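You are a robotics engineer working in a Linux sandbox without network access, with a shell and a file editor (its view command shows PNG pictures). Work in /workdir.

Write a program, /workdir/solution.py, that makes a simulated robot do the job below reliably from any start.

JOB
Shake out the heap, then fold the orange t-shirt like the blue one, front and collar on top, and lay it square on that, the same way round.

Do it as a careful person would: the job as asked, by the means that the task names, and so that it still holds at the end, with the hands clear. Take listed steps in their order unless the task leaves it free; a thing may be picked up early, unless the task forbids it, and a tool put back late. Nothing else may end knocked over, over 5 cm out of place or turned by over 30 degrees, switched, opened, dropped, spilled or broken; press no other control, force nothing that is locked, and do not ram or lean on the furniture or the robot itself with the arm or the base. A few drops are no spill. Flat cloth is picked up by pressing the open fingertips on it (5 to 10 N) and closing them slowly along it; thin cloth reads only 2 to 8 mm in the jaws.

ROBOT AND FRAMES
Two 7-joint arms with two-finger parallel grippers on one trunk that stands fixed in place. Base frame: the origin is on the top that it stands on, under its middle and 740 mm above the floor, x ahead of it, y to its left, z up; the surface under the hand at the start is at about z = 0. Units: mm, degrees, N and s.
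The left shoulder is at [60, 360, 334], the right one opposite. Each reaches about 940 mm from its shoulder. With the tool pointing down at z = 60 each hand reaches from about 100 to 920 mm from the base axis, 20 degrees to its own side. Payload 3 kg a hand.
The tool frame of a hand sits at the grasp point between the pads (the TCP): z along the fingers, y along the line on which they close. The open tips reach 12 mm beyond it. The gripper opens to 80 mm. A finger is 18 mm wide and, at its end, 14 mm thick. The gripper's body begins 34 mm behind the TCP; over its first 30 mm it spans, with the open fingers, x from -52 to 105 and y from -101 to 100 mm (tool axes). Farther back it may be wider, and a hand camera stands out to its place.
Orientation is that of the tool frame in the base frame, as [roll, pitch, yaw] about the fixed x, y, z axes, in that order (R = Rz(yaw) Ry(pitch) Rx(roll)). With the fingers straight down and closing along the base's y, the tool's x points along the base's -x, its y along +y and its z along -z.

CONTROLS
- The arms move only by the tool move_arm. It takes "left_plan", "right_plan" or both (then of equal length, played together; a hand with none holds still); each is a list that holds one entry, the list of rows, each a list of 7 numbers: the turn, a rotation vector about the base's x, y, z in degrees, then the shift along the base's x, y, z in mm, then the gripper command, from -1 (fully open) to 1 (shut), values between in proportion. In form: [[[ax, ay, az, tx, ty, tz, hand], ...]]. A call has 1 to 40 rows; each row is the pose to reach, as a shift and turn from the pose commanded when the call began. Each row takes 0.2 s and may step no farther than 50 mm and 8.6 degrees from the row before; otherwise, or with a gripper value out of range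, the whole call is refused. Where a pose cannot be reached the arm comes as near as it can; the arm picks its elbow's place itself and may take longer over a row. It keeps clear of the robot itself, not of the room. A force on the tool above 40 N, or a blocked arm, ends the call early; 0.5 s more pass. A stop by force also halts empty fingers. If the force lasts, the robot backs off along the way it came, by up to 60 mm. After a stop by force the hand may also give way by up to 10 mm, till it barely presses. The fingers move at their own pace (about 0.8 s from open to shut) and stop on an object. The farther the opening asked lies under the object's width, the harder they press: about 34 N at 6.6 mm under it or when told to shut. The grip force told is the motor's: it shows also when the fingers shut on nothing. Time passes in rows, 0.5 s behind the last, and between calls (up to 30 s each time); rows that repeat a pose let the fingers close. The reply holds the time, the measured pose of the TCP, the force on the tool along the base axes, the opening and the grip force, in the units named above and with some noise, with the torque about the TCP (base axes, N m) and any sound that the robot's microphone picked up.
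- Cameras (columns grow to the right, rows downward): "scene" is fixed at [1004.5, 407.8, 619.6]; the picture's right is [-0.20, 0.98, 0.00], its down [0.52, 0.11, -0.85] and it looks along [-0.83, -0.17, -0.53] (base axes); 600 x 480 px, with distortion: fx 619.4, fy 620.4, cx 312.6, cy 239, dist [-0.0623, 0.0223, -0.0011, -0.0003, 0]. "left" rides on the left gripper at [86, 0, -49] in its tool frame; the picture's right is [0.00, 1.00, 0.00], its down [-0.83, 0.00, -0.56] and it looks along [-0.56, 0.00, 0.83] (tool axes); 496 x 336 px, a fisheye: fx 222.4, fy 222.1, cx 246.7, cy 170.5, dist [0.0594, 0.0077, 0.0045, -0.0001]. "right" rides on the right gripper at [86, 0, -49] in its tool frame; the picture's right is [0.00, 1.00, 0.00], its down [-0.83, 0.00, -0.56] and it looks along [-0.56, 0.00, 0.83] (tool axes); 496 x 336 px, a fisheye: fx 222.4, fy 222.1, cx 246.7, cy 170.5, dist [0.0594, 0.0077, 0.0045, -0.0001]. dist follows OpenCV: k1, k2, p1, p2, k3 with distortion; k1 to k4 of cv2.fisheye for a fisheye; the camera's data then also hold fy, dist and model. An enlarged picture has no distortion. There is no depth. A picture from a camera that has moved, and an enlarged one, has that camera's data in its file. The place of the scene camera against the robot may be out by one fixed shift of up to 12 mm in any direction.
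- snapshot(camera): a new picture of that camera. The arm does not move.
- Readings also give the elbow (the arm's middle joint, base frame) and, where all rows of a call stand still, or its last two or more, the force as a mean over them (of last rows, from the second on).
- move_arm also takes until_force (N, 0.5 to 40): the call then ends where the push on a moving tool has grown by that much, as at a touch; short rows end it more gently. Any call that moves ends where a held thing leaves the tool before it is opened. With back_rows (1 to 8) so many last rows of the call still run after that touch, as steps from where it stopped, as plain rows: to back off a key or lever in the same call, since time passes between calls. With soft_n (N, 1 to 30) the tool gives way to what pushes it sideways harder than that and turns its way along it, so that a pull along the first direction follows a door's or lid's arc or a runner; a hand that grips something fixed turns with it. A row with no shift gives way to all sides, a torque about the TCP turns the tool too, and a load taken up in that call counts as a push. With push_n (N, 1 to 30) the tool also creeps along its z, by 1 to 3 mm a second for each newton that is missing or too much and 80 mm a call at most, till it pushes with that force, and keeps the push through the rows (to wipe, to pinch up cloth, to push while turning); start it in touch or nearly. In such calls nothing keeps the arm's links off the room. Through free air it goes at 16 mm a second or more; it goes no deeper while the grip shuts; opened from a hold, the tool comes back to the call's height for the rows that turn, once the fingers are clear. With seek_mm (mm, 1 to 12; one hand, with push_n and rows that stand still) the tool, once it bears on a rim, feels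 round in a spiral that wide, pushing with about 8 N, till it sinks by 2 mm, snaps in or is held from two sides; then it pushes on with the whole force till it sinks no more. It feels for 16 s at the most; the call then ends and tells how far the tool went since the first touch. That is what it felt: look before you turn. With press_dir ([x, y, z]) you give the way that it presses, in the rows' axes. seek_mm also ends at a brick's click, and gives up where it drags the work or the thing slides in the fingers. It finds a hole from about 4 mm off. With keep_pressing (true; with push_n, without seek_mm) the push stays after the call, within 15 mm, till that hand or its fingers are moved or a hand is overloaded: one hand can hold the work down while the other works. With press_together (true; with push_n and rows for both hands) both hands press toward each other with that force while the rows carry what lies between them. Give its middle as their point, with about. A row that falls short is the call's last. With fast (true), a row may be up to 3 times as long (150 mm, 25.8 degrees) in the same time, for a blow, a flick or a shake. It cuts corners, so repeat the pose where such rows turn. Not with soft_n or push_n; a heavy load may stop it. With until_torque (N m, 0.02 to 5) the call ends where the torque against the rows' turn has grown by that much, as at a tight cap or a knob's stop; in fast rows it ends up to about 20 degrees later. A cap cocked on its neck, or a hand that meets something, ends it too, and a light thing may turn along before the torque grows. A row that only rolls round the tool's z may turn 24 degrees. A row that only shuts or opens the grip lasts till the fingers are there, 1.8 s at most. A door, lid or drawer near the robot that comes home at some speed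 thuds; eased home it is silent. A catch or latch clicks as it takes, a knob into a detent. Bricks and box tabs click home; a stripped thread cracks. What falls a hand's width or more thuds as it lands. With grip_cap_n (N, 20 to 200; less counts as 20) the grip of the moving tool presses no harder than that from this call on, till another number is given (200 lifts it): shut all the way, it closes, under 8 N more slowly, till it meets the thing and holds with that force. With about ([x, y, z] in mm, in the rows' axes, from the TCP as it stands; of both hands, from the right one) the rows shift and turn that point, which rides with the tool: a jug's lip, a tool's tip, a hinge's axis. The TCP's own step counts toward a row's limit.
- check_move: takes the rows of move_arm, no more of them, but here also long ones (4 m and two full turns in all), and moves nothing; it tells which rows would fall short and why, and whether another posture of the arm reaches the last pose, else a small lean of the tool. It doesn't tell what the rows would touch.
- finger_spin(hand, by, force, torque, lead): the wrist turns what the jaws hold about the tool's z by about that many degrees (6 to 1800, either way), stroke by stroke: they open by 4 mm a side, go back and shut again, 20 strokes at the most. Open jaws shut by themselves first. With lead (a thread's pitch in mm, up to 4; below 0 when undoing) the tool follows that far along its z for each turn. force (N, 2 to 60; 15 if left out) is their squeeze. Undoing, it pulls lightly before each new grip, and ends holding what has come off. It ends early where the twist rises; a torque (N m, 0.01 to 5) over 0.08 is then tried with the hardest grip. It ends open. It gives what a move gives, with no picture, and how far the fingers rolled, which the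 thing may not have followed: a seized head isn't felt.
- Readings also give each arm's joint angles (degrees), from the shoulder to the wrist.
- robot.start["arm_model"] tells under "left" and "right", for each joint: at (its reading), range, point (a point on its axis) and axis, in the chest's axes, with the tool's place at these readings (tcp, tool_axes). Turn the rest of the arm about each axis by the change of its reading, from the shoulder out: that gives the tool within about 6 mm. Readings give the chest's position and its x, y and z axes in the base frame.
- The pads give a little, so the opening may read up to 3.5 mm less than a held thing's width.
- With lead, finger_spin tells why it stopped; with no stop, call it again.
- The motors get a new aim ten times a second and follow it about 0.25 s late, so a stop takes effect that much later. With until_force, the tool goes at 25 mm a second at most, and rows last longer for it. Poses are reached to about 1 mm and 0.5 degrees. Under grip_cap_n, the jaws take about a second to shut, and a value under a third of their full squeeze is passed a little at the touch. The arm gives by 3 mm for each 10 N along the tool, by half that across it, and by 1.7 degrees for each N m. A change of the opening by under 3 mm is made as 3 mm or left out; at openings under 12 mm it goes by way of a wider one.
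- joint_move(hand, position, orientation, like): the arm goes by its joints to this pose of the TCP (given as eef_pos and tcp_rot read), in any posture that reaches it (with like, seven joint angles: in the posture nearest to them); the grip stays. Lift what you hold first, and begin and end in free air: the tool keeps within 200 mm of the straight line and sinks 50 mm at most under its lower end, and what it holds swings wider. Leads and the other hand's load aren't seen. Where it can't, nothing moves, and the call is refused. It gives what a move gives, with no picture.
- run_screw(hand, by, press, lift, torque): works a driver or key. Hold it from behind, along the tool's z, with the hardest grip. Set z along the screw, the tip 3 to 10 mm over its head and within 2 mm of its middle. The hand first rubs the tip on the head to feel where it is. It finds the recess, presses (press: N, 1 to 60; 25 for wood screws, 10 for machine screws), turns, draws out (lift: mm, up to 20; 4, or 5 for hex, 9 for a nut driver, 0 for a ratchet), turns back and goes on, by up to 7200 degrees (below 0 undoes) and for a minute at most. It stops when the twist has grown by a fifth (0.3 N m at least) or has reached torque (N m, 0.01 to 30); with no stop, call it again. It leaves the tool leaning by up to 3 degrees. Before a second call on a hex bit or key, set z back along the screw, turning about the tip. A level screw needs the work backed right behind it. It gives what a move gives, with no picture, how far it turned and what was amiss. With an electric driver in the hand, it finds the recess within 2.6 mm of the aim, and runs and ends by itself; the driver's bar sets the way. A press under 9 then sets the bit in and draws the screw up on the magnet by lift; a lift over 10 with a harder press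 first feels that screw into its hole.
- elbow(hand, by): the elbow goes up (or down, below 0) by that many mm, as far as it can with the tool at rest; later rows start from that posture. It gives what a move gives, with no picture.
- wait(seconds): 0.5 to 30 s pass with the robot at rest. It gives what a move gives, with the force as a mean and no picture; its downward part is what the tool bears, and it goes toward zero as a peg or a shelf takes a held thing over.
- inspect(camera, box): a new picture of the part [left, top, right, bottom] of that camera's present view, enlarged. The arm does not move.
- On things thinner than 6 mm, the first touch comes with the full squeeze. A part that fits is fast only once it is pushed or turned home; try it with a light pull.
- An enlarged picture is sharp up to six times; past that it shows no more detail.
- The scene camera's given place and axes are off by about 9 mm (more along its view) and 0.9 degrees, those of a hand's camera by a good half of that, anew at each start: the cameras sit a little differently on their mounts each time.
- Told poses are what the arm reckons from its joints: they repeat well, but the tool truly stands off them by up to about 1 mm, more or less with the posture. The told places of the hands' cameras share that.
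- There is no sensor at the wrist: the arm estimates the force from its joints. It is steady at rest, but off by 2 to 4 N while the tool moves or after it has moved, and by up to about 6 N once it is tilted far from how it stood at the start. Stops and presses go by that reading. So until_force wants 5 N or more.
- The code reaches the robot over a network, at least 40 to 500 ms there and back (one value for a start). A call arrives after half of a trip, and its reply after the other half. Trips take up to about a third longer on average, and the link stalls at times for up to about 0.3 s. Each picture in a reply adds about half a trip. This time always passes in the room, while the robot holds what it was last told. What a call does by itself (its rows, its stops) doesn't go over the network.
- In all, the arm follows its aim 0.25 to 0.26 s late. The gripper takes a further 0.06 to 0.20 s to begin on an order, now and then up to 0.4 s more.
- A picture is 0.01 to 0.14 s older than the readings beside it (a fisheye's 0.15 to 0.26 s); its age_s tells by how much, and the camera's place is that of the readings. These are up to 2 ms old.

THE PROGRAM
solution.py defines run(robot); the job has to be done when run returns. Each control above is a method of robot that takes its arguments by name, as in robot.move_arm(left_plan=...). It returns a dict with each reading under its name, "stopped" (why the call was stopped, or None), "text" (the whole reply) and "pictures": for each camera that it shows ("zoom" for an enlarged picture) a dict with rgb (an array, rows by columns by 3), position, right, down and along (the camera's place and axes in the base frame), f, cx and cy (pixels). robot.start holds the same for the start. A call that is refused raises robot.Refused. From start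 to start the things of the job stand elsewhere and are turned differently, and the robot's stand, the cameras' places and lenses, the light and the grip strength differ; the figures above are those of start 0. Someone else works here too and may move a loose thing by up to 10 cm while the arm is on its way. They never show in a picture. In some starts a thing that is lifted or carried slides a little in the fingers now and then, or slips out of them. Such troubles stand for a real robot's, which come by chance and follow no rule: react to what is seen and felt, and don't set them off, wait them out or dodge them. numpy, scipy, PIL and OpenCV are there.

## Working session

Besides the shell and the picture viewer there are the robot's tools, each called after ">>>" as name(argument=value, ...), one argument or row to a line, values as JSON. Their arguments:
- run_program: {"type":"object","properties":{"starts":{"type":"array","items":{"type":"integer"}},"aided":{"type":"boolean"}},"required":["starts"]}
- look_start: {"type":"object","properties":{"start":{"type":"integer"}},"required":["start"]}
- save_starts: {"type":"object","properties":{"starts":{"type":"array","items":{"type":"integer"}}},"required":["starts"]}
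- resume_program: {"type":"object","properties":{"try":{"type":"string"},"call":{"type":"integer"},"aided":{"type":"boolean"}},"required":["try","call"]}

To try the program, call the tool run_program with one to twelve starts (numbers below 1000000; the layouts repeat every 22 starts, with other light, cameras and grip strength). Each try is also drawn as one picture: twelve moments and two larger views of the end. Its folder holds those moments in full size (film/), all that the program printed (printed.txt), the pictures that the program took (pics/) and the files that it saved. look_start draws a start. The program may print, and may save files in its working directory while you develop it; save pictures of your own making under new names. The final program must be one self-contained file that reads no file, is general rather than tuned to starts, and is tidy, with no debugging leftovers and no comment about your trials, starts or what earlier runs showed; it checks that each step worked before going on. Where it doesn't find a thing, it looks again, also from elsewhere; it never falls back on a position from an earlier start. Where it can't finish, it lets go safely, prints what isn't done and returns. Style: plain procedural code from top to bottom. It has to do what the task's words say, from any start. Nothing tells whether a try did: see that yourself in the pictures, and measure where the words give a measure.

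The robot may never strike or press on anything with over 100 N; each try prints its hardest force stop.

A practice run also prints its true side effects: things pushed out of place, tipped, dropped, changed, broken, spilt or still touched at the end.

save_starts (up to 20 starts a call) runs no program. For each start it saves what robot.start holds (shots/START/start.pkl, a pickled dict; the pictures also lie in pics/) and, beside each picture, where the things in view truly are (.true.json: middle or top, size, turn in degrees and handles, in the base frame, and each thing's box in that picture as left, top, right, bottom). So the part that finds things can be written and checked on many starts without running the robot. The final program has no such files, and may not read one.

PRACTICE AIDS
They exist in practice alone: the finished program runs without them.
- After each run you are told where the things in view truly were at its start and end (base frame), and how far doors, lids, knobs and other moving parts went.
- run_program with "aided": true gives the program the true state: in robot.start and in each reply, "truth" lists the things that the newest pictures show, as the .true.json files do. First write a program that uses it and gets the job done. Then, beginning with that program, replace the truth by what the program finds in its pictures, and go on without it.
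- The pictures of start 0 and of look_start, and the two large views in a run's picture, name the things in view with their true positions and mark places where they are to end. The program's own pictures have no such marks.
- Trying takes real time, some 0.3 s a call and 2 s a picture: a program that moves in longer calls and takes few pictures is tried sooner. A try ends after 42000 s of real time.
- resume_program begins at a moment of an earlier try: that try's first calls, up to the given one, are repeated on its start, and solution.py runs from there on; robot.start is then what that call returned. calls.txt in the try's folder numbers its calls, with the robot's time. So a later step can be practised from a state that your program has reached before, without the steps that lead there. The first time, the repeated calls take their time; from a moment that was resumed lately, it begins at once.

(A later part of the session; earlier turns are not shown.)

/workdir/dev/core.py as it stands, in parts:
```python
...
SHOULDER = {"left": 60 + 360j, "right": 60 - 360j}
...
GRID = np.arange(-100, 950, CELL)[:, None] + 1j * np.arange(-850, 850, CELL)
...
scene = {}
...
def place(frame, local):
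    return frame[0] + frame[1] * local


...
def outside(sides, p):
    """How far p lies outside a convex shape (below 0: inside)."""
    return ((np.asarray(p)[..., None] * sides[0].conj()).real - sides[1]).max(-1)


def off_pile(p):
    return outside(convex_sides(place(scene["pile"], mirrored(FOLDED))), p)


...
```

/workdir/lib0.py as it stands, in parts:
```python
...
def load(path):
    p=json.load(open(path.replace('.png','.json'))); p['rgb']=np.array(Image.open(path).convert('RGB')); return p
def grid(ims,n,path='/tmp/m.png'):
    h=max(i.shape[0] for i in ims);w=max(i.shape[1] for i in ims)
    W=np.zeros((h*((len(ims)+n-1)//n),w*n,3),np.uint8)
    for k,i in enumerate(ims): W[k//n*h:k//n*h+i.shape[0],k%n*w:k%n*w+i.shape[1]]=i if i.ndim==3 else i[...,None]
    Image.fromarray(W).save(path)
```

```bash
cd /workdir && cat dev/parts/6_*.py; cat dev/hooks.py dev/once.py dev/cheat.py
```

```text
# ---------------------------------------------------------------- folding

def edge_along(shirt, frame, start, direction):
    """How far the cloth reaches from a point of the frame in this direction."""
    steps = np.arange(0, 260.0)
    on_cloth = value_at(shirt["mask"], place(frame, start + direction * steps))
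    return steps[on_cloth.argmin()]


def widths(shirt, frame, places=(-60, -90, -120)):
    """How far the cloth reaches to the left and to the right at these places of its length."""
    return np.array([[edge_along(shirt, frame, t, 1j * side) for t in places] for side in (1, -1)])


def top_of(shirt, lay):
    """The frame of a shirt that was laid by its hem, and whether it lies ready to be folded."""
    model = pattern(TOP + [-165 + 170j, -175 + 145j, -260 + 145j])
    model = part_of(model, (model[0].real > -58) | (model[0].real < -180))
    _, frame = best_fit(shirt, model, lay[1] * heading(np.arange(-8, 9, 2)))
    shoulders = matched(shirt["edge"], model, frame)[model[0].real > -58].mean()
    return frame, shoulders > 0.6 and widths(shirt, frame)[:, 1:].min() > 125 and not face_up(shirt, place(frame, -145))


def fold_side(shirt, frame, side, along, line, least):
    """Pinches the shirt's edge and turns it over onto the back, so that it folds at about this line.

    The pinch is set down no nearer to the middle than least. Where the hands have no room, it moves toward the collar.
    """
    inward, sweep = -1j * side * frame[1], np.linspace(0, np.pi, 7)[1:]
    choices = []
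    for ahead in (0, 12, 24, 40, 60):
        edge = min(edge_along(shirt, frame, along + ahead, 1j * side), 200)
        start = place(frame, along + ahead + 1j * side * (edge - 32))
        for askew in (0, 15, 30, 50):
            goal = place(frame, along + ahead + askew + 1j * side * max(2 * line - edge - 10, least))
            p = start + (goal - start) * (1 - np.cos(sweep)) / 2
            z = np.interp(sweep, [0, np.pi], [18, 30]) + min(0.55 * abs(goal - start), 60) * np.sin(sweep)
            for h in HANDS:
                for angle in pair_angle(inward * np.array([1j, -1j])):
                    grips, way = holding([h], start, 0, angle), holding([h], p, z, angle)
                    spare = min(pinch_room(grips, 28, inward), room(way).min(), 20)
                    effort = abs(angle - 90) / 50 + awkward(h, start) / 20 + abs(start - SHOULDER[h]) / 100
                    choices.append((spare - 5 * over(-spare) - effort - 0.6 * ahead - 0.4 * askew, spare, grips, way))
    _, spare, grips, way = max(choices, key=lambda c: c[0])
    if spare < -5:
        raise RuntimeError("the shirt's side is out of reach")
    pinch(grips, 28, inward)
    go(way)
    check_hold(grips)
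    let_go(grips, inward, 30, 8, 15)


def s_way(frame, base, span):
    """The hands' way that lays the hanging shirt in this frame: hem first, then the chest back over it."""
    along = np.array([52, 52, -46, -114, -142, -112, -42, 12, 79 - INSET])
    z = np.array([405, 365, 295, 210, 165, 180, 160, 108, 40])
    origin, direction = np.asarray(frame[0])[..., None], np.asarray(frame[1])[..., None]
    spans = np.maximum(span + np.array([0, 0, 0, 0, 0, 3, 6, 10, 10]), 124)
    return holding(HANDS, origin + direction * along, z + base, pair_angle(direction / 1j), spans, 15)


def free_spot(span):
    """A frame on the bare table where the folded shirt can be laid and be fetched by one hand."""
    spot, direction, _ = spots(np.arange(200, 601, 20), np.arange(-400, 401, 20), 180 + np.arange(-45, 46, 15))
    carrier = min(HANDS, key=lambda h: abs(scene["pile"][0] - SHOULDER[h]))
    frame = (spot, direction)
    cost = crowding(frame, [130 + 110j, -130 + 110j]) + 2 * awkward(carrier, place(frame, -60))
    cost += sum(pair_cost((spot, -direction), t + 72j) for t in (140, -110)) + abs(direction - scene["pile"][1]) * 20
    k = cheapest(cost, lambda k: room(s_way((spot[k], direction[k]), 0, span)).min(-1))
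    return spot[k], direction[k]


def fold_in_half(shirt, frame):
    """Lifts the shirt by its shoulders and lays it folded on the pile, or beside it if both hands cannot get there."""
    aside = 1j * np.array([1, -1]) * (np.clip(widths(shirt, frame, (-50, -65)).mean(1), 78, 98) - 15)
    left, right = (place(frame, s - 60 - INSET + edge_along(shirt, frame, s - 60, 1)) for s in aside)
    span = abs(left - right)
    spot = None if room(s_way(scene["pile"], scene["pile_top"], span)).min() > 2 else free_spot(span)
    base = 0 if spot else scene["pile_top"]
    pinch(holding(HANDS, (left + right) / 2, 0, pair_angle(left - right), span), 28, 1j * unit(left - right))
    scene["lay"] = None, None
    lift({h: way[0] for h, way in s_way(spot or scene["pile"], base, span).items()}, 45)
    follow_pile([corrected(p) for p in snap(HANDS)])
    target = spot or scene["pile"]
    scene["shirt"] = target[0]
    go(s_way(target, base, span))
    check_hold(HANDS)
    let_go(HANDS, target[1], 24, 53)
    scene["lay"] = "folded", None


def fold(shirt, frame):
    """Does the next fold of the shirt that lies face down in this frame. False if it no longer lends itself to that."""
    collar = pattern(TOP)
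    in_place = matched(shirt["edge"], collar, frame)[abs(collar[0].imag) < 70].mean() > 0.4
    upper, lower = np.arange(-60, -131, -10), np.arange(-170, -150 - edge_along(shirt, frame, -150, -1), -5)
    sleeves, hem = widths(shirt, frame, upper), widths(shirt, frame, lower)
    scene["folds"] += 1
    if not in_place or sleeves.min() < 62 or lower.size < 4 or scene["folds"] > 6:
        return False
    limit = FOLD_LINE + 8 + 4 * scene["folds"]
    if sleeves.max() > limit + 20:
        steps = [(side, np.clip(upper[reach.argmax()] - 8, -100, -78), FOLD_LINE, 8)
                 for side, reach in zip((1, -1), sleeves) if reach.max() > limit + 20]
    elif hem.max() > limit - 4:
        steps = [(side, lower[reach.argmax()] + 8, FOLD_LINE - 8, 22) for side, reach in zip((1, -1), hem) if reach.max() > limit - 4]
    else:
        steps = [(side, upper[reach.argmax()], FOLD_LINE, 8) for side, reach in zip((1, -1), sleeves) if reach.max() > limit]
    for step in steps:
        fold_side(shirt, frame, *step)
    if not steps:
        fold_in_half(shirt, frame)
    return True


def folded_frame(shirt):
    """The frame of the shirt if it lies neatly folded, front up, else None."""
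    if not face_up(shirt, shirt["middle"]) or not 0.7 < area(shirt["mask"]) / 32000 < 1.4:
        return None
    points = shirt["edge"][0]
    turn = heading(cv2.minAreaRect(np.c_[points.real, points.imag].astype("f4"))[2]) * 1j ** np.arange(4)
    direction = turn[np.argmax(((shirt["middle"] - shirt["print"].mean()) / turn).real)]
    q = points / direction
    low, high = (np.percentile(q.real, k) + 1j * np.percentile(q.imag, k) for k in (2, 98))
    frame, size = ((low + high) / 2 * direction, direction), high - low
    filled = area(shirt["mask"]) / (size.real * size.imag)
    print_at = local(frame, shirt["print"].mean())
    neat = abs(size.real - 194) < 25 and abs(size.imag - 174) < 25 and filled > 0.85 and abs(print_at.imag) < 22
    return frame if neat else None


def off_target(frame):
    """How far the folded shirt's corners are from where they belong."""
    corners = np.array([95 + 84j, 95 - 84j, -95 + 84j, -95 - 84j])
    miss = local(scene["pile"], place(frame, corners)) - corners
    return max(abs(miss.real).max(), abs(miss.imag).max())


def carry(shirt, frame):
    """Takes the folded shirt by the middle of its fold and lays it on the pile, collar end first."""
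    start = place(frame, 46 - edge_along(shirt, frame, 0, -1))
    goal, direction = scene["pile"]
    p = np.r_[start + frame[1] * np.array([16, 76, 76]), goal + direction * np.array([95, 85, 10, -52])]
    z = np.r_[height(start) + np.array([90, 200, 240]), scene["pile_top"] + np.array([225, 160, 95, 27])]
    choices = []
    for h in HANDS:
        for first in pair_angle(frame[1] * np.array([1j, -1j])):
            for full_turn in (-360, 0, 360):
                turn = np.angle(direction / frame[1], deg=True) + full_turn
                grips = holding([h], start, 0, first)
                way = holding([h], p, z, first + turn * np.array([0, 0, 0, 1, 1, 1, 1]))
                spare = min(pinch_room(grips, 44, frame[1]), room(way).min(), 30)
                choices.append((spare - abs(turn) / 50, grips, way))
    spare, grips, way = max(choices, key=lambda c: c[0])
    if spare < -8:
        raise RuntimeError("the pile is out of reach")
    pinch(grips, 44, frame[1], 4)
    go(way)
    check_hold(grips)
    scene["shirt"] = goal
    let_go(grips, -direction, 44)


# ---------------------------------------------------------------- the job

def advance():
    """Looks at the shirt and does the next step. True once it lies folded on the pile."""
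    if shut_hands():
        return spread(shut_hands()[0], shut_hands()[0])
    shirt = look() if scene["shirt"] is not None else None
    if shirt is None:
        scene["shirt"] = survey(now["dice"].uniform(-12, 12) if "camera_error" in scene else 0)
        return False
    how, frame = scene["lay"]
    if how == "by two tips" and scene["hitches"] < 2:
        return spread_further(shirt, frame)
    if how == "by the hem" and scene["hitches"] < 2:
        frame, ready = top_of(shirt, frame)
        if not ready:
            return spread_by_sleeve(shirt, frame, (1, -1))
        how = "face down"
        scene.update(lay=(how, frame), folds=0)
    if how == "face down" and fold(shirt, frame):
        return False
    if how == "folded" and (frame := folded_frame(shirt)):
        return off_target(frame) < 20 or carry(shirt, frame)
    return spread_by_tip(shirt, abs(shirt["edge"][0] - shirt["middle"]))


def run(robot):
    scene.clear()
    scene.update(shirt=None, lay=(None, None), hitches=0)
    now.clear()
    now.update(robot=robot, reply=robot.start, dice=np.random.default_rng(0))
    take_bearings(HANDS)
    for _ in range(ROUNDS):
        try:
            if advance():
                print("The orange t-shirt lies folded on the blue one.")
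                return
            scene["hitches"] = 0
        except (RuntimeError, robot.Refused) as hitch:
            print("step broken off:", hitch)
            scene["hitches"] += 1
            recover(scene["hitches"] < 2)
            if scene["hitches"] > 7:
                break
    recover(False)
    print("Not done: the orange t-shirt does not lie neatly folded on the blue one.")


# ======== dev hooks
import os, time, pickle, traceback
_T0 = time.time(); _N = [0]
_MOCK = os.environ.get("MOCKDIR")
LIMIT = float(os.environ.get("LIMIT", 400))
def say(*a):
    with open("log.txt", "a") as f: f.write(" ".join(map(str, a)) + "\n")
print = say
def _c(p): return f"({p.real:.0f},{p.imag:.0f})"
def _f(fr): return _c(fr[0]) + f"@{np.angle(fr[1], deg=True):.0f}"
def _t(): return f"t={now['reply']['time']:.0f} c={_V.get('calls')}"
def _wrap(name, after=None, before=None):
    f = globals()[name]
    def g(*a, **k):
        if before: before(*a, **k)
        r = f(*a, **k)
        if after: after(r, *a, **k)
        return r
    globals()[name] = g
_V = {"tag": "start"}
def _tag(t): return lambda *a, **k: _V.update(tag=t)
def _save():
    if "im" in _V: cv2.imwrite(_V["name"], _V["im"][::-1, ::-1, ::-1])
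def _px(p): q = (np.asarray(p) - _V["o"]) / 1.5; return np.stack([q.imag, q.real], -1).round().astype("i4")
def _dots(P, c):
    for q in _px(P): cv2.circle(_V["im"], tuple(map(int, q)), 0, c)
def _truth(key):
    return [t for t in _V.get("truth") or [] if key in t["name"]]
def _after_follow(r, pics):
    _V["pic"] = pics[0]
    if len(pics) > 1: say("   hang", _true_in((np.mean([flat(now[h]) for h in HANDS]), 1j * unit(flat(now["left"]) - flat(now["right"])))))
    if len(pics) > 1 or abs(_V.get("pile", 0) - scene["pile"][0]) > 4: say("   pile", _f(scene["pile"]), [(t["centre"], t.get("yaw")) for t in _truth("blue") + _truth("yellow")]); _V["pile"] = scene["pile"][0]
_wrap("follow_pile", _after_follow)
def _after_look(sh, p, z=0):
    _N[0] += 1
    c = sh["middle"] if sh else p
    _V["o"] = c - 300 - 300j; g = _V["o"] + 1.5 * (np.arange(400)[:, None] + 1j * np.arange(400))
    _V["im"] = np.clip(np.exp(np.nan_to_num(from_above(_V["pic"], height(g) + 4, g))) * 1.4, 0, 255).astype("u1")
    _V["name"] = f"v_{_N[0]:02d}.png"
    pickle.dump({"pic": _V["pic"], "scene": dict(scene), "truth": _V.get("truth"), "last": _V.get("last"), "now": {h: now[h] for h in HANDS}}, open(f"s_{_N[0]:02d}.pkl", "wb"))
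    if sh: _dots(sh["edge"][0], (0, 255, 0))
    _dots(even_outline(place(scene["pile"], mirrored(FOLDED)))[0][::2], (255, 255, 255))
    if "last" in _V: _dots(place(_V["last"], np.r_[np.arange(-60, 61, 6) * 1j, -np.arange(0, 90, 6)]), (120, 120, 255))
    for t in _truth("orange"):
        if "own_corners" in t:
            for k, q in enumerate(_px(flat(np.array(t["own_corners"] + [t["neck"]])))): cv2.putText(_V["im"], "o", (int(q[0]) - 4, int(q[1]) + 3), 0, 0.45, [(255, 0, 255), (255, 0, 255), (0, 0, 0), (0, 0, 0), (255, 255, 255)][k], 1)
    _save()
    say(f"L{_N[0]} {_t()} real={time.time()-_T0:.0f} step={_V['tag']}", sh and f"mid {_c(sh['middle'])} area {area(sh['mask'])/1000:.0f} print {len(sh['print'])*CELL**2:.0f} whole {sh['whole']} held {shut_hands()}")
_wrap("glance", _after_look)
def _after_fit(r, sh, model, dirs):
    if r[0] > 0.62: _dots(place(r[1], model[0]), (80, 200, 255)); _save()
    say(f"   fit {len(model[0])} {r[0]:.2f} {_f(r[1])}")
_wrap("best_fit", _after_fit)
_wrap("top_of", lambda r, sh, lay: say("   top", _f((local(lay, r[0][0]), r[0][1] / lay[1])), r[1], widths(sh, r[0]).astype(int).tolist()))
def _before_pinch(grips, opening, inward=0, least=0):
    if "im" in _V:
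        for h, g in grips.items():
            d = 1j * heading(g[3]) * opening / 2; m = flat(g) - inward * opening / 2
            cv2.line(_V["im"], *[tuple(map(int, q)) for q in _px([m - d, m + d])], (255, 255, 0) if h == "left" else (0, 255, 255), 2)
        _save()
    _V["tries"] = []
def _hands(hs): return " ".join(f"{h[0]}{now[h][:6].round().astype(int).tolist()} op {now['reply'][h+'_opening']}" for h in hs)
_wrap("pinch", lambda r, grips, *a, **k: say("   pinch", _t(), _hands(grips), *_V["tries"]), _before_pinch)
def _after_go(r, ways, speed=45, may_stop=False, **k):
    R = now["reply"]
    if may_stop:
        h = list(ways)[0]; _V["tries"].append(f"[z{R[h+'_eef_pos'][2]} F{R[h+'_wrist_force'][2]:.0f}{' STOP' if R['stopped'] else ''}" if k else f"{R[h+'_opening']}{' STOP' if R['stopped'] else ''}]")
    for h in ways:
        if not _MOCK:
            e = np.linalg.norm(arm_balls(h, now[h])[0][len(HAND_BALLS)] - R[h + "_elbow"])
            if e > 130 and abs(e - _V.get("e", 0)) > 30: _V["e"] = e; say("   elbow off", h, round(e), now[h].round().tolist(), R[h + "_joint angles"])
            q5 = R[h + "_joint angles"][4]
            if abs(q5) > 50 and abs(q5 - _V.get("q5" + h, 0)) > 25: _V["q5" + h] = q5; say("   wrist off", h, now[h].round().tolist(), R[h + "_joint angles"])
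_wrap("go", _after_go)
def _after_lay(r, hands, frame, laid, cost, drop, spans, taut=0):
    _V["last"] = r; _V["tag"] = {TIP_DROP: "line", TIPS_DROP: "tips", HEM_DROP: "hem"}[drop]
    say("   laid", _V["tag"], _f(r), _t(), _hands(hands))
_wrap("shake_and_lay", _after_lay)
_wrap("fold_side", None, lambda sh, fr, side, along, *a: _V.update(tag="sleeve" if along > -140 else "corner")); _wrap("fold_in_half", None, _tag("folded")); _wrap("carry", None, _tag("carried"))
def _shot(tag):
    if _MOCK or not _V.get("film"): return
    p = np.mean([now[h][:3] for h in shut_hands()], 0) - [0, 0, 120] if shut_hands() else in_space(scene["shirt"], 40)
    c = _V["scenecam"]; x, y, d = (p - c["position"]) @ camera_axes(c); r = min(c["f"] * (200 if shut_hands() else 160) / abs(d), 299)
    u, v = np.clip(c["cx"] + c["f"] * x / d, r, 600 - r), np.clip(c["cy"] + c["f"] * y / d, min(r, 240), 480 - min(r, 240))
    try: z = now["robot"].inspect(camera="scene", box=[max(0, int(u - r)), max(0, int(v - r)), min(600, int(u + r)), min(480, int(v + r))])["pictures"]["zoom"]["rgb"]
    except now["robot"].Refused: return
    _V["k"] = _V.get("k", 0) + 1; cv2.imwrite(f"x_{_V['k']:02d}{tag}.png", z[..., ::-1])
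_wrap("lift", lambda *a: _V["tag"] == "folded" and _shot("hang"))
_wrap("let_go", lambda *a: _V["tag"] in ("folded", "carried") and _shot("done"), lambda *a: _V["tag"] in ("folded", "carried") and _shot("laid"))
_wrap("let_go", None, lambda hs, *a, **k: say("   release", _t(), _hands(hs)))
_wrap("recover", None, lambda k: say("   recover", _t(), _hands(HANDS), _V.get("tries", "")) or _V.update(tag=_V["tag"].rstrip("X") + "X"))
_wrap("survey", lambda r, *a: say("survey", _t(), r, "pile" in scene and (_f(scene["pile"]), round(scene["pile_top"]), scene["table"][1].round().tolist(), scene["camera_error"].round(1).tolist())))
def _true_in(fr):
    return [np.round(np.c_[local(fr, flat(P)).real, local(fr, flat(P)).imag, P[:, 2]]).astype(int).tolist() for P in [np.array(t["own_corners"] + [t["neck"], t["centre"]]) for t in _truth("orange") if "own_corners" in t]]
def _shape_in(fr):
    return [(np.round(np.c_[local(fr, flat(P)).real, local(fr, flat(P)).imag, P[:, 2]]).astype(int).tolist(), t["top_z"], t["lies_open"]) for t in _truth("orange") for P in [np.array(t["corners"])]]
_wrap("fold", None, lambda sh, fr: say("   widths", widths(sh, fr, range(-60, -361, -30)).astype(int).tolist(), _true_in(fr)))
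def _after_folded(r, sh):
    q = local(r or scene["pile"], sh["edge"][0])
    say("   folded", r and (_f((local(scene["pile"], r[0]), r[1] / scene["pile"][1])), round(off_target(r))), "size", round(np.ptp(q.real)), round(np.ptp(q.imag)))
    say("   true", _true_in(r if r and abs(r[0] - scene["pile"][0]) > 100 else scene["pile"]), [(t["centre"], t.get("yaw")) for t in _truth("blue")], _f(scene["pile"]))
    say("   shape", _shape_in(r if r and abs(r[0] - scene["pile"][0]) > 100 else scene["pile"]))
    if not _MOCK:
        z = now["robot"].inspect(camera=_V["pic"]["hand"], box=[178, 60, 318, 200])["pictures"]["zoom"]["rgb"]
        cv2.imwrite(f"z_{_N[0]:02d}.png", z[..., ::-1])
_wrap("folded_frame", _after_folded)
def _before_adv():
    if now["reply"]["time"] - now["robot"].start["time"] > LIMIT + 140 * (scene["lay"][0] in ("by the hem", "face down", "folded")): raise SystemExit
_wrap("advance", None, _before_adv)
_run = run
class _Spy:
    def __init__(s, r): s.r = r; s.start = r.start; s.Refused = r.Refused; _V["calls"] = 0
    def __getattr__(s, name):
        def f(**k):
            try: out = getattr(s.r, name)(**k)
            except s.Refused as e: say("   REFUSED", name, str(e)[:160], k.get("position", "")); raise
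            _V["calls"] += 1
            if "short" in out.get("text", ""): say("   TEXT", out["text"][max(0, out["text"].index("short") - 60):][:260].replace("\n", " "))
            if name == "snapshot": _V["truth"] = out.get("truth")
            return out
        return f
def run(robot):
    if "scene" in robot.start.get("pictures", {}): _V["scenecam"] = robot.start["pictures"]["scene"]; _V["film"] = True
    try: _run(_Spy(robot))
    except SystemExit: say("time limit")
    except Exception: say(traceback.format_exc()[-900:])
    say("end", _t(), f"real={time.time()-_T0:.0f}")
_go = go
def go(*a, **k):
    try: return _go(*a, **k)
    except RuntimeError as e:
        if "no room" in str(e):
            hs, m = now["m"][0]; i, j = np.unravel_index(m.argmin(), m.shape)
            say("   NOROOM", (["arms"] + [h + x for h in hs for x in ("near", "far", "twist", "wristpole", "trunk", "pile")])[i], round(m.min()), f"row {j}/{m.shape[1]}", [f.name for f in traceback.extract_stack() if f.name not in ("g", "go")][-3:])
        raise
# practice only: stop after so many folds
FOLDS_WANTED = 1
_wrap("fold_in_half", lambda *a: _V.update(folds=_V.get("folds", 0) + 1))
def _enough(*a):
    if _V.get("folds", 0) >= FOLDS_WANTED: raise SystemExit
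_wrap("spread_by_tip", None, _enough)
# practice only: find sleeves by the truth, stop after the first fold
def _sleeves(): 
    t = [t for t in _truth("orange") if "own_corners" in t]
    return flat(np.array(t[0]["own_corners"][2:])) if t else None
_by_tip = spread_by_tip
def spread_by_tip(shirt, merit):
    S = _sleeves()
    if _V.get("folds", 0) >= FOLDS_WANTED: raise SystemExit
    if S is not None and scene["hitches"] == 0:
        P = shirt["edge"][0]
        c = [(abs(P - s).min() + awkward(h, s) / 3 + over(25 - off_pile(s)), h, P[abs(P - s).argmin()]) for h, s in zip(HANDS, S)]
        d, h, tip = min(c, key=lambda c: c[0])
        if d < 45: return spread(take([h, OTHER[h]], *just_inside(shirt, tip)), h, 0)
    return _by_tip(shirt, merit)
_sleeve = sleeve
def sleeve(shirt, frame, side):
    hand, where = _sleeve(shirt, frame, side); S = _sleeves()
    return (hand if S is None else HANDS[abs(S - where[0]).argmin()]), where
_wrap("fold_in_half", lambda *a: _V.update(folds=_V.get("folds", 0) + 1))
FOLDS_WANTED = 1
def _variant(r, *a):
    v = VARIANTS[min(VARIANTS, key=lambda p: abs(p - scene["pile"][0]))]
    globals().update(v); say("   variant", v)
_wrap("survey", _variant)
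PILES = {0: 537-4j, 1: 181-566j, 2: 311-499j, 3: 394+12j, 4: 629+104j, 5: 514-11j, 6: 513-7j, 7: 431-3j, 8: 547+167j, 9: 419+40j, 10: 584+299j, 11: 605+92j, 12: 415+55j, 13: 573+39j, 14: 488-26j, 15: 465+72j, 16: 607+86j, 17: 363-539j, 18: 594+64j, 19: 527-7j}
```

```bash
cd /workdir && cat all.py fold.py brief.sh mockall.sh; cat dev/mock3.py; cat dev/st.py dev/ed.py; ls runs | tail -15
```

```text
# all.py <try> <starts,> [size] [cols]: every look but the 'line' ones without a pinch
from lib0 import *
import sys,re
T=sys.argv[1]; S=int(sys.argv[3]) if len(sys.argv)>3 else 200; n=int(sys.argv[4]) if len(sys.argv)>4 else 1600//S; ims=[]
for s in sys.argv[2].split(','):
    d=f'runs/{T}_start{s}'; txt=open(d+'/log.txt').read()
    for m in re.finditer(r'^L(\d+) .*step=(\w+).*\n((?:(?:   |step).*\n)*)',txt,re.M):
        if m[2] in('line','start') and 'pinch' not in m[3] and 'broken' not in m[3]: continue
        i=np.array(Image.open(f'{d}/v_{int(m[1]):02d}.png').convert('RGB'))[30:-30,30:-30]; i=cv2.resize(i,(S,S),interpolation=cv2.INTER_AREA)
        ims.append(cv2.putText(i,f'{s} {m[1]} {m[2]}'+(' !' if 'broken' in m[3] else ''),(2,12),0,.45,(255,255,0),1))
    ims+=[np.zeros((S,S,3),'u1')]*(-len(ims)%n)
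grid(ims,n)
# fold.py <try> [starts] : per start: hem lay, after sleeves, hang, laid, done(z zoom)
from lib0 import *
import sys,glob,re,os
T=sys.argv[1]; S=sys.argv[2].split(',') if len(sys.argv)>2 and sys.argv[2] else None; N=int(sys.argv[3]) if len(sys.argv)>3 else 270
ims=[]
def tile(f,tag,crop=0):
    o=np.zeros((N,N,3),'u1')
    if f and os.path.exists(f):
        i=np.array(Image.open(f).convert('RGB'))
        if crop: i=i[crop:-crop,crop:-crop]
        k=N/max(i.shape[:2]); i=cv2.resize(i,None,fx=k,fy=k,interpolation=cv2.INTER_AREA if k<1 else cv2.INTER_CUBIC); o[:i.shape[0],:i.shape[1]]=i[:N,:N]
    ims.append(cv2.putText(o,tag,(3,14),0,.5,(255,255,0),1))
for d in sorted(glob.glob(f'runs/{T}_*')):
    s=d.split('start')[-1]
    if S and s not in S: continue
    L=[(int(a),b) for a,b in re.findall(r'^L(\d+) .*step=(\w+)',open(d+'/log.txt').read(),re.M)]
    for j,(n,st) in enumerate(L):
        if st=='folded' and L[j-1][1]!='folded':
            h=max(m for m,t in L[:j] if t=='hem') if any(t=='hem' for m,t in L[:j]) else 1
            k=sum(1 for i in range(j) if L[i][1]=='folded' and L[i-1][1]!='folded')
            tile(f'{d}/v_{h:02d}.png',f'{s} L{h}',40); tile(f'{d}/v_{n-1:02d}.png',f'L{n-1}',40)
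            for w in ('hang','laid'):
                x=sorted(glob.glob(f'{d}/x_*{w}.png')); tile(x[k] if len(x)>k else None,w)
            tile(f'{d}/z_{n:02d}.png',f'L{n}')
grid(ims,5)
#!/bin/bash
cd /workdir; date
for d in runs/$1_*; do s=${d##*start}; echo "== $s (L$((s%22))): $(grep -o 'step=[a-zX]*' $d/log.txt | cut -c6- | tr '\n' ' ') $(grep ^end $d/log.txt)"; grep -E 'broken|Error|Not done|lies folded|letting|  folded|widths' $d/log.txt | cut -c1-150 | uniq -c | sed 's/^ *1 //' | head -${2:-8}; done
#!/bin/bash
cd /workdir
for f in ${FACES:-0 1}; do for l in ${@:-0 1 2 3 5 6 7 9 10 12 14 19}; do echo "$l $f"; done; done | xargs -P2 -L1 sh -c 'timeout 500 python3 dev/mock3.py $0 $1 > /tmp/mock_$0_$1.txt 2>&1'
for f in ${FACES:-0 1}; do for l in ${@:-0 1 2 3 5 6 7 9 10 12 14 19}; do echo "== $l $f: $(grep -o 'step=[a-zX]*' /tmp/mock_${l}_$f.txt | cut -c6- | tr '\n' ' ') $(grep ^end /tmp/mock_${l}_$f.txt)"; grep -E '!!|broken|Error|Not done|letting' /tmp/mock_${l}_$f.txt | cut -c1-170 | uniq | head -4; done; done
# scripted cloth + IK check for the v2 program: mock3.py <layout> [variant]
import sys,os,pickle,numpy as np,cv2,shutil
from scipy.spatial.transform import Rotation as Rot
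sys.path.insert(0,'/workdir/dev'); sys.path.insert(0,'/workdir'); import cal
from dry import Dry
from lib0 import project
L=int(sys.argv[1]); VAR=int(sys.argv[2]) if len(sys.argv)>2 else 0
d=f'/tmp/mock/{L}_{VAR}'; shutil.rmtree(d,ignore_errors=True); os.makedirs(d); os.chdir(d); os.environ['MOCKDIR']=d; os.environ['LIMIT']='700'
G={}; exec(compile(open('/workdir/solution.py').read(),'solution.py','exec'),G)
SC=pickle.load(open('/workdir/dev/scenes.pkl','rb'))[L]
place,mirrored,flat,unit,local=G['place'],G['mirrored'],G['flat'],G['unit'],G['local']
C={'poly':SC['heap']+np.exp(1j*np.arange(14)*np.pi/7)*np.tile([105,80],7),'daisy':None,'tips':0,'hem':0,'line':0}
def dense(p): return np.concatenate([np.linspace(a,b,12) for a,b in zip(p,np.roll(p,-1))])
class M(Dry):
    def __init__(s,i): super().__init__(i,G['say']); s.sv=cal.survey(i)
    def move_arm(s,**k):
        r=super().move_arm(**k)
        for h in ('left','right'): s.r[h+'_opening']=r[h+'_opening']=max(r[h+'_opening'],5)
        return r
    def snapshot(s,camera):
        s.r['time']+=.4; s.n+=1
        for k,(h,p) in enumerate(s.sv):
            if h==camera: s.sv.pop(k); return {'pictures':{camera:p}}
        p=dict(s.start['pictures'][camera]); R=Rot.from_euler('xyz',s.r[camera+'_tcp_rot'],degrees=True)
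        p['position']=list(np.array(s.r[camera+'_eef_pos'])+R.apply([86,0,-49]));p['right']=R.apply([0,1,0]);p['down']=R.apply([-.828,0,-.561]);p['along']=R.apply([-.561,0,.828])
        q=G['corrected']({**p,'hand':camera})
        im=np.zeros_like(p['rgb']); im[:]=(130,90,55)
        def fill(poly,z,c):
            u,v,_=project(q,G['in_space'](poly,z)); cv2.fillPoly(im,[(np.c_[u,v]*16).astype('i4')],c,cv2.LINE_8,4)
        fill(dense(place(SC['pile'],mirrored(G['FOLDED']))),35,(55,75,95))
        P=dense(C['poly']); fill(P,G['height'](P)+4,(150,78,48))
        if C['daisy'] is not None: P=C['daisy']+43*np.exp(1j*np.arange(20)*np.pi/10); fill(P,G['height'](P)+4,(160,150,135))
        p['rgb']=im
        return {'pictures':{camera:p}}
def laid(fr,hands,frame,l,cost,drop,spans,taut=0):
    now=G['now']; back=min(local(fr,np.mean([flat(now[h]) for h in hands])).real-50,-150); C['daisy']=None
    def cut(P): q=local(fr,dense(P)); return place(fr,np.maximum(q.real,back)+1j*q.imag)
    if drop==420:
        C['line']+=1; s=-30 if C['line']==1 else 85
        C['poly']=place(fr,np.array([s,s-50+45j,-290+50j,-290-50j,s-60-55j]))
    elif drop==290:
        C['tips']+=1
        if C['tips']==1:
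            side=-1 if VAR else 1
            S=mirrored(G['TOP']+G['SLEEVE']+[-372+143j]); f=(0,G['heading'](-36*side)); P=place(f,S); P=P-P.real.max()-1j*place(f,-145).imag
            C['poly']=cut(place(fr,P)); C['daisy']=None
        else: C['poly']=cut(place(fr,mirrored([0,143j,-200+143j,-260+180j])))
    else:
        C['hem']+=1; C['fr']=fr
        back=max(back+10,-330); C['poly']=cut(place(fr,mirrored(G['TOP']+[-75+185j,-160+185j,-170+146j,-372+143j])))
        if VAR and C['hem']==1: C['daisy']=place(fr,-140)
G['_wrap']('shake_and_lay',laid)
def sleeve(r,shirt,frame,s,along,*a):
    q=local(C['fr'],dense(C['poly']) if len(C['poly'])<100 else C['poly']); lim=np.interp(q.real,[-330,-170],[135,88]) if along>-140 else 85
    C['poly']=place(C['fr'],q.real+1j*s*np.minimum(q.imag*s,lim))
G['_wrap']('fold_side',sleeve)
def packet(fr): C['poly']=place(fr,mirrored([88,97+48j,82+84j,-96+82j,-96])); C['daisy']=place(fr,-48)
def lg(r,hands,toward,*a):
    if len(hands)==2 and G['_V']['tag']=='folded': packet((G['scene']['shirt'],toward))
G['_wrap']('let_go',lg); G['_wrap']('carry',lambda *a: packet(G['scene']['pile']))
G['run'](M(L)); print(open('log.txt').read())
# helpers to replay perception on saved looks
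import pickle,sys,glob,re,numpy as np,cv2
src=open('/workdir/dev/core.py').read().replace("    return np.min(np.broadcast_arrays(*margins), 0)","    now['m']=(list(poses),np.array(np.broadcast_arrays(*margins))); return np.min(np.broadcast_arrays(*margins), 0)")
exec(src)
def why(j=None):
    hs,m=now['m']; m=m.reshape(len(m),-1) if j is None else m[:,j].reshape(len(m),-1); i,k=np.unravel_index(m.argmin(),m.shape)
    return (["arms"]+[h+x for h in hs for x in ("near","far","twist","wristpole","trunk","pile")])[i]+f"@{k} {m.min():.0f}"
def load(T,s,n):
    d=pickle.load(open(f'/workdir/runs/{T}_start{s}/s_{n:02d}.pkl','rb')); scene.clear(); scene.update(d['scene']); now.update(d.get('now') or {h:PARK[h] for h in HANDS})
    d['shirt']=find_shirt(from_above(d['pic'],height(GRID)+4))
    t=[t for t in d['truth'] or [] if 'orange' in t['name'] and 'own_corners' in t]
    d['P']=flat(np.array(t[0]['own_corners']+[t[0]['neck']])) if t else None
    return d
def looks(Ts,steps):
    for T in Ts:
        for f in sorted(glob.glob(f'/workdir/runs/{T}_start*/log.txt')):
            s=f.split('start')[-1].split('/')[0]
            for m in re.finditer(r'^L(\d+) .*step=(\w+)(.*)',open(f).read(),re.M):
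                if m[2] in steps: yield T,s,int(m[1]),m[2],m[3]
def sub(f,a,b):
    f='/workdir/dev/parts/'+f if not f.startswith('/') else f
    import glob; f=glob.glob(f+'*')[0]
    s=open(f).read(); assert s.count(a)==1,(f,a,s.count(a)); open(f,'w').write(s.replace(a,b))
def between(f,a,b,new):
    import glob; f=glob.glob('/workdir/dev/parts/'+f+'*')[0]
    s=open(f).read(); assert s.count(a)==1,(a,s.count(a)); i=s.index(a); j=s.index(b,i+1) if b else len(s); open(f,'w').write(s[:i]+new+s[j:])
036_start170
037_start184
037_start191
038_start176
038_start177
038_start179
038_start180
038_start183
038_start185
038_start187
038_start190
038_start193
038_start195
038_start206
038_start213
```

```bash
cd /workdir && python3 all.py 038 187,195,176,177 200
```

```text
(no output)
```

View /tmp/m.png

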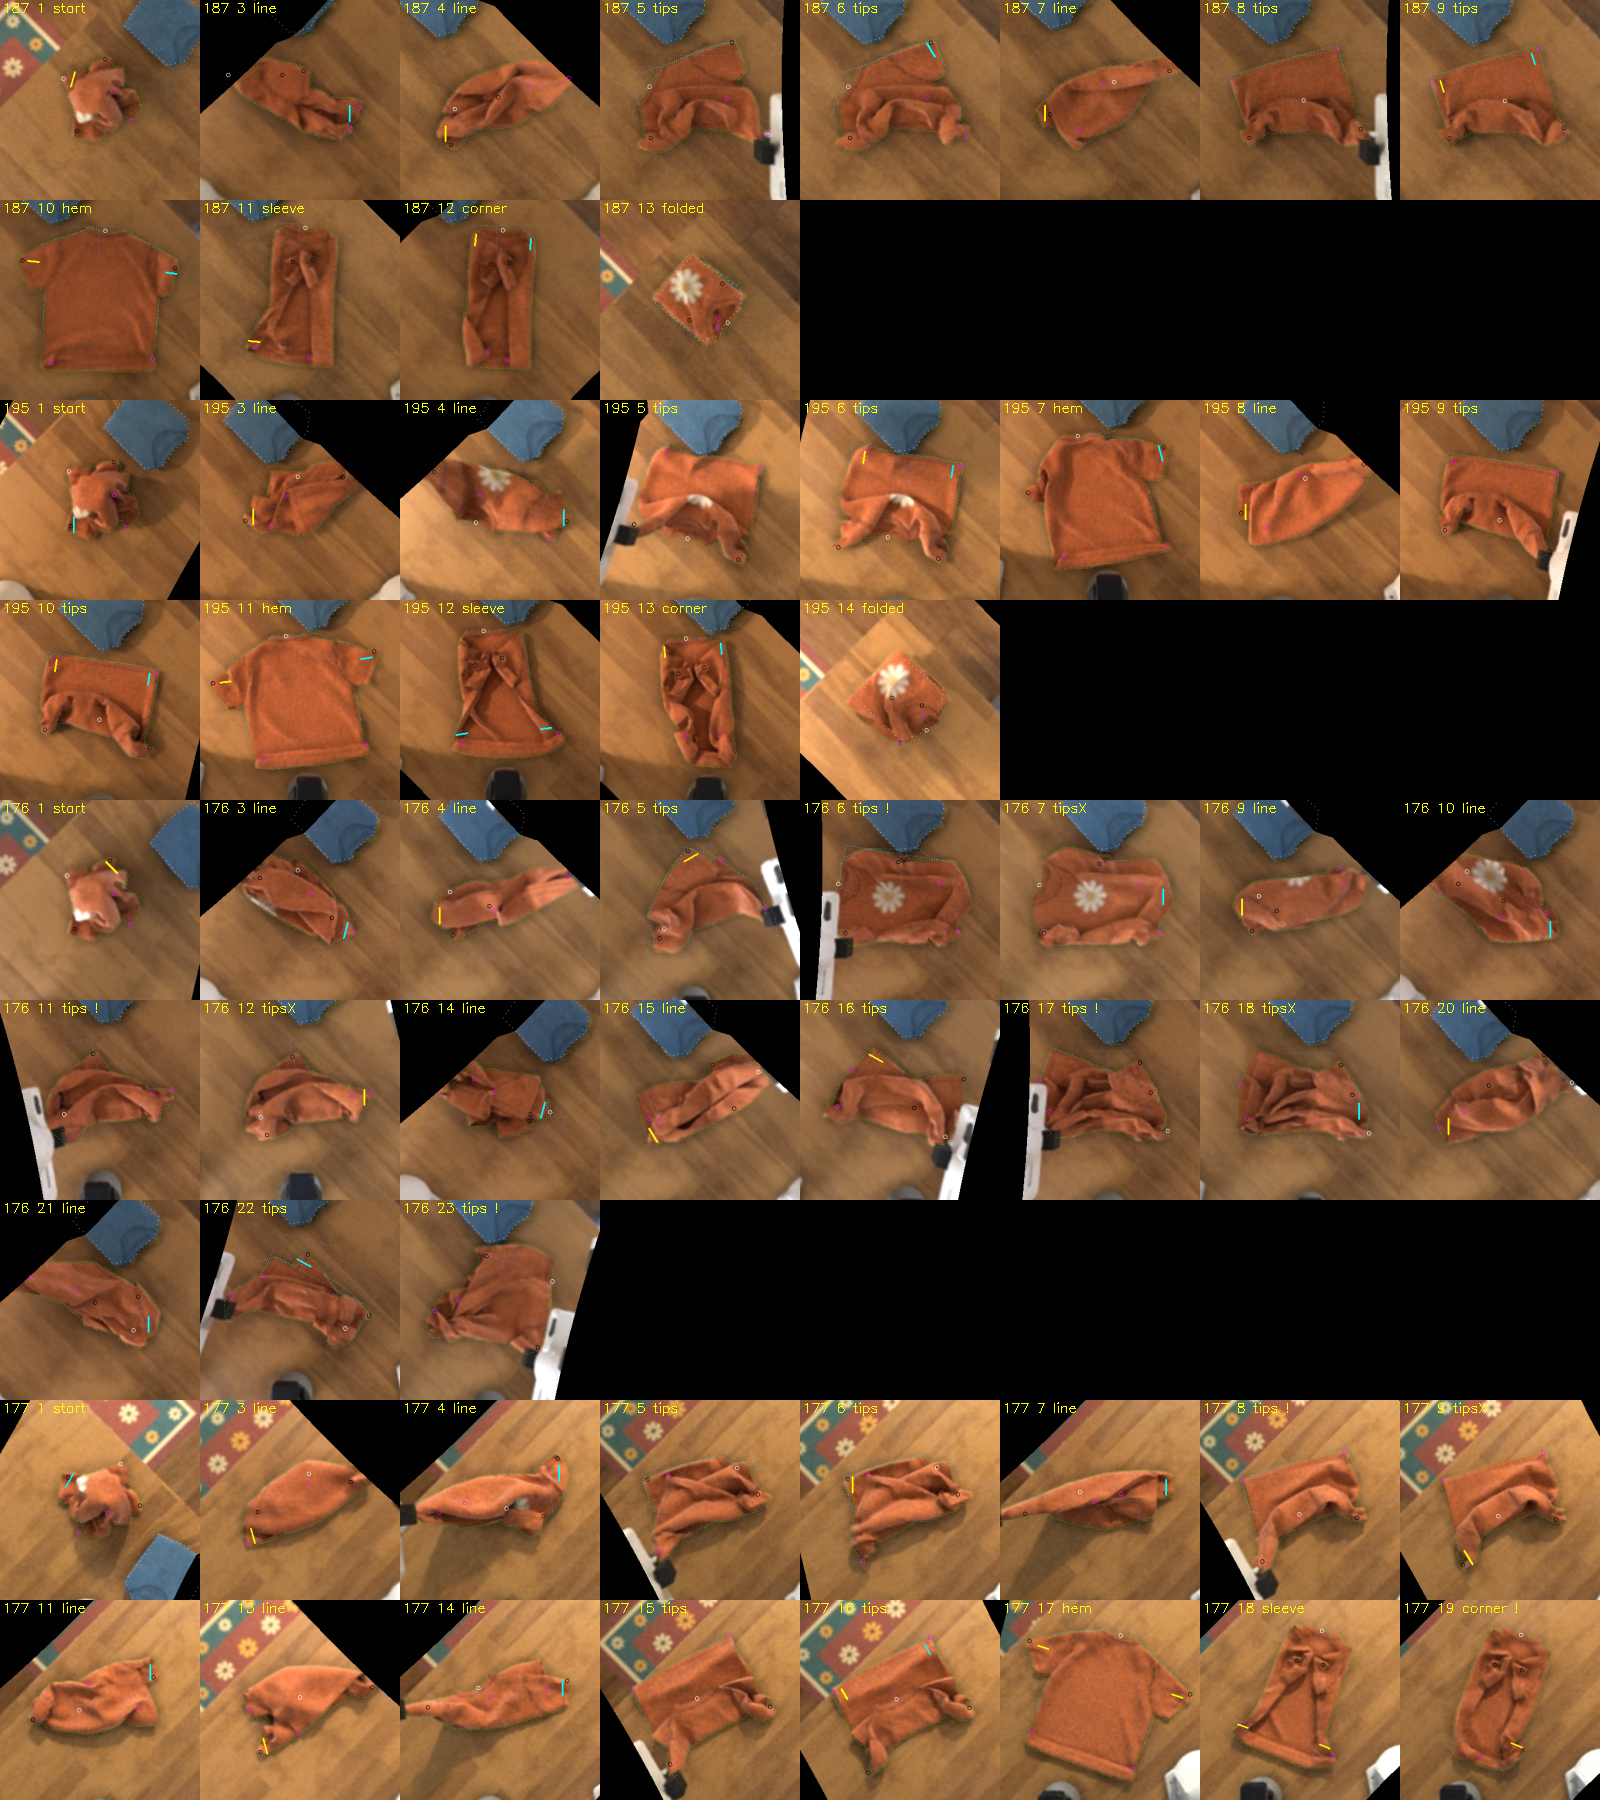

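```bash
cd /workdir && cat dev/t7.py; cat > dev/t20.py <<'E'
import pickle,sys,numpy as np,cv2
sys.path.insert(0,'/workdir')
from lib0 import grid
exec(open('/workdir/dev/core.py').read())
SC=pickle.load(open('/workdir/dev/scenes.pkl','rb'))
ims=[]
for L in range(20):
    s=SC[L]; scene.clear(); scene.update(s)
    im=np.zeros(GRID.shape+(3,),'u1'); im[outside(s['table'],GRID)<0]=(150,110,70)
    both=(abs(GRID-SHOULDER['left'])<800)&(abs(GRID-SHOULDER['right'])<800); im[both]+=30
    im[off_pile(GRID)<0]=(60,90,200)
    for c,r in ((0,55),(60+360j,105),(60-360j,105)): im[abs(GRID-c)<r]=255
    im[abs(GRID-s['heap'])<90]=(230,120,40)
    im[abs(GRID-place(s['pile'],70))<14]=0
    im=cv2.resize(im[::-1,::-1].copy(),(400,247),interpolation=cv2.INTER_AREA); ims.append(cv2.putText(im,str(L),(3,14),0,.5,(255,255,0),1))
grid(ims,4)
E
python3 dev/t20.py
```

```text
# hem-lay choice per layout
import pickle,sys,numpy as np
G={}; exec(open('/workdir/dev/core.py').read(),G); globals().update(G)
SC=pickle.load(open('/workdir/dev/scenes.pkl','rb'))
now.update({h:PARK[h].copy() for h in HANDS})
for n in ('lift','go','check_hold'): G[n]=lambda *a,**k: None
K=[]; ch=G['cheapest']
G['cheapest']=lambda c,m: K.append(ch(c,m)) or K[-1]
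for L in map(int,sys.argv[1:]):
    scene.update({k:v for k,v in SC[L].items()})
    frame,laid,cost=hem_lays()
    fr=shake_and_lay(HANDS,frame,laid,cost,HEM_DROP,(HEM_SPAN,HEM_SPAN),0.1); k=K[-1]
    print(L,'pile',np.round(scene['pile'][0]),round(np.angle(scene['pile'][1],deg=True)),'neck',np.round(fr[0]),round(np.angle(fr[1],deg=True)),'laid',laid[k],'end',np.round(place(fr,-laid[k])),'cost',round(cost[k]),'rank',(cost<cost[k]).sum(),'neck off',round(off_pile(fr[0])),'pinch off',off_pile(place(fr,np.array([-15+72j,-15-72j]))).round())Traceback (most recent call last):
  File "/workdir/dev/t20.py", line 8, in <module>
    s=SC[L]; scene.clear(); scene.update(s)
      ~~^^^
KeyError: 8
```

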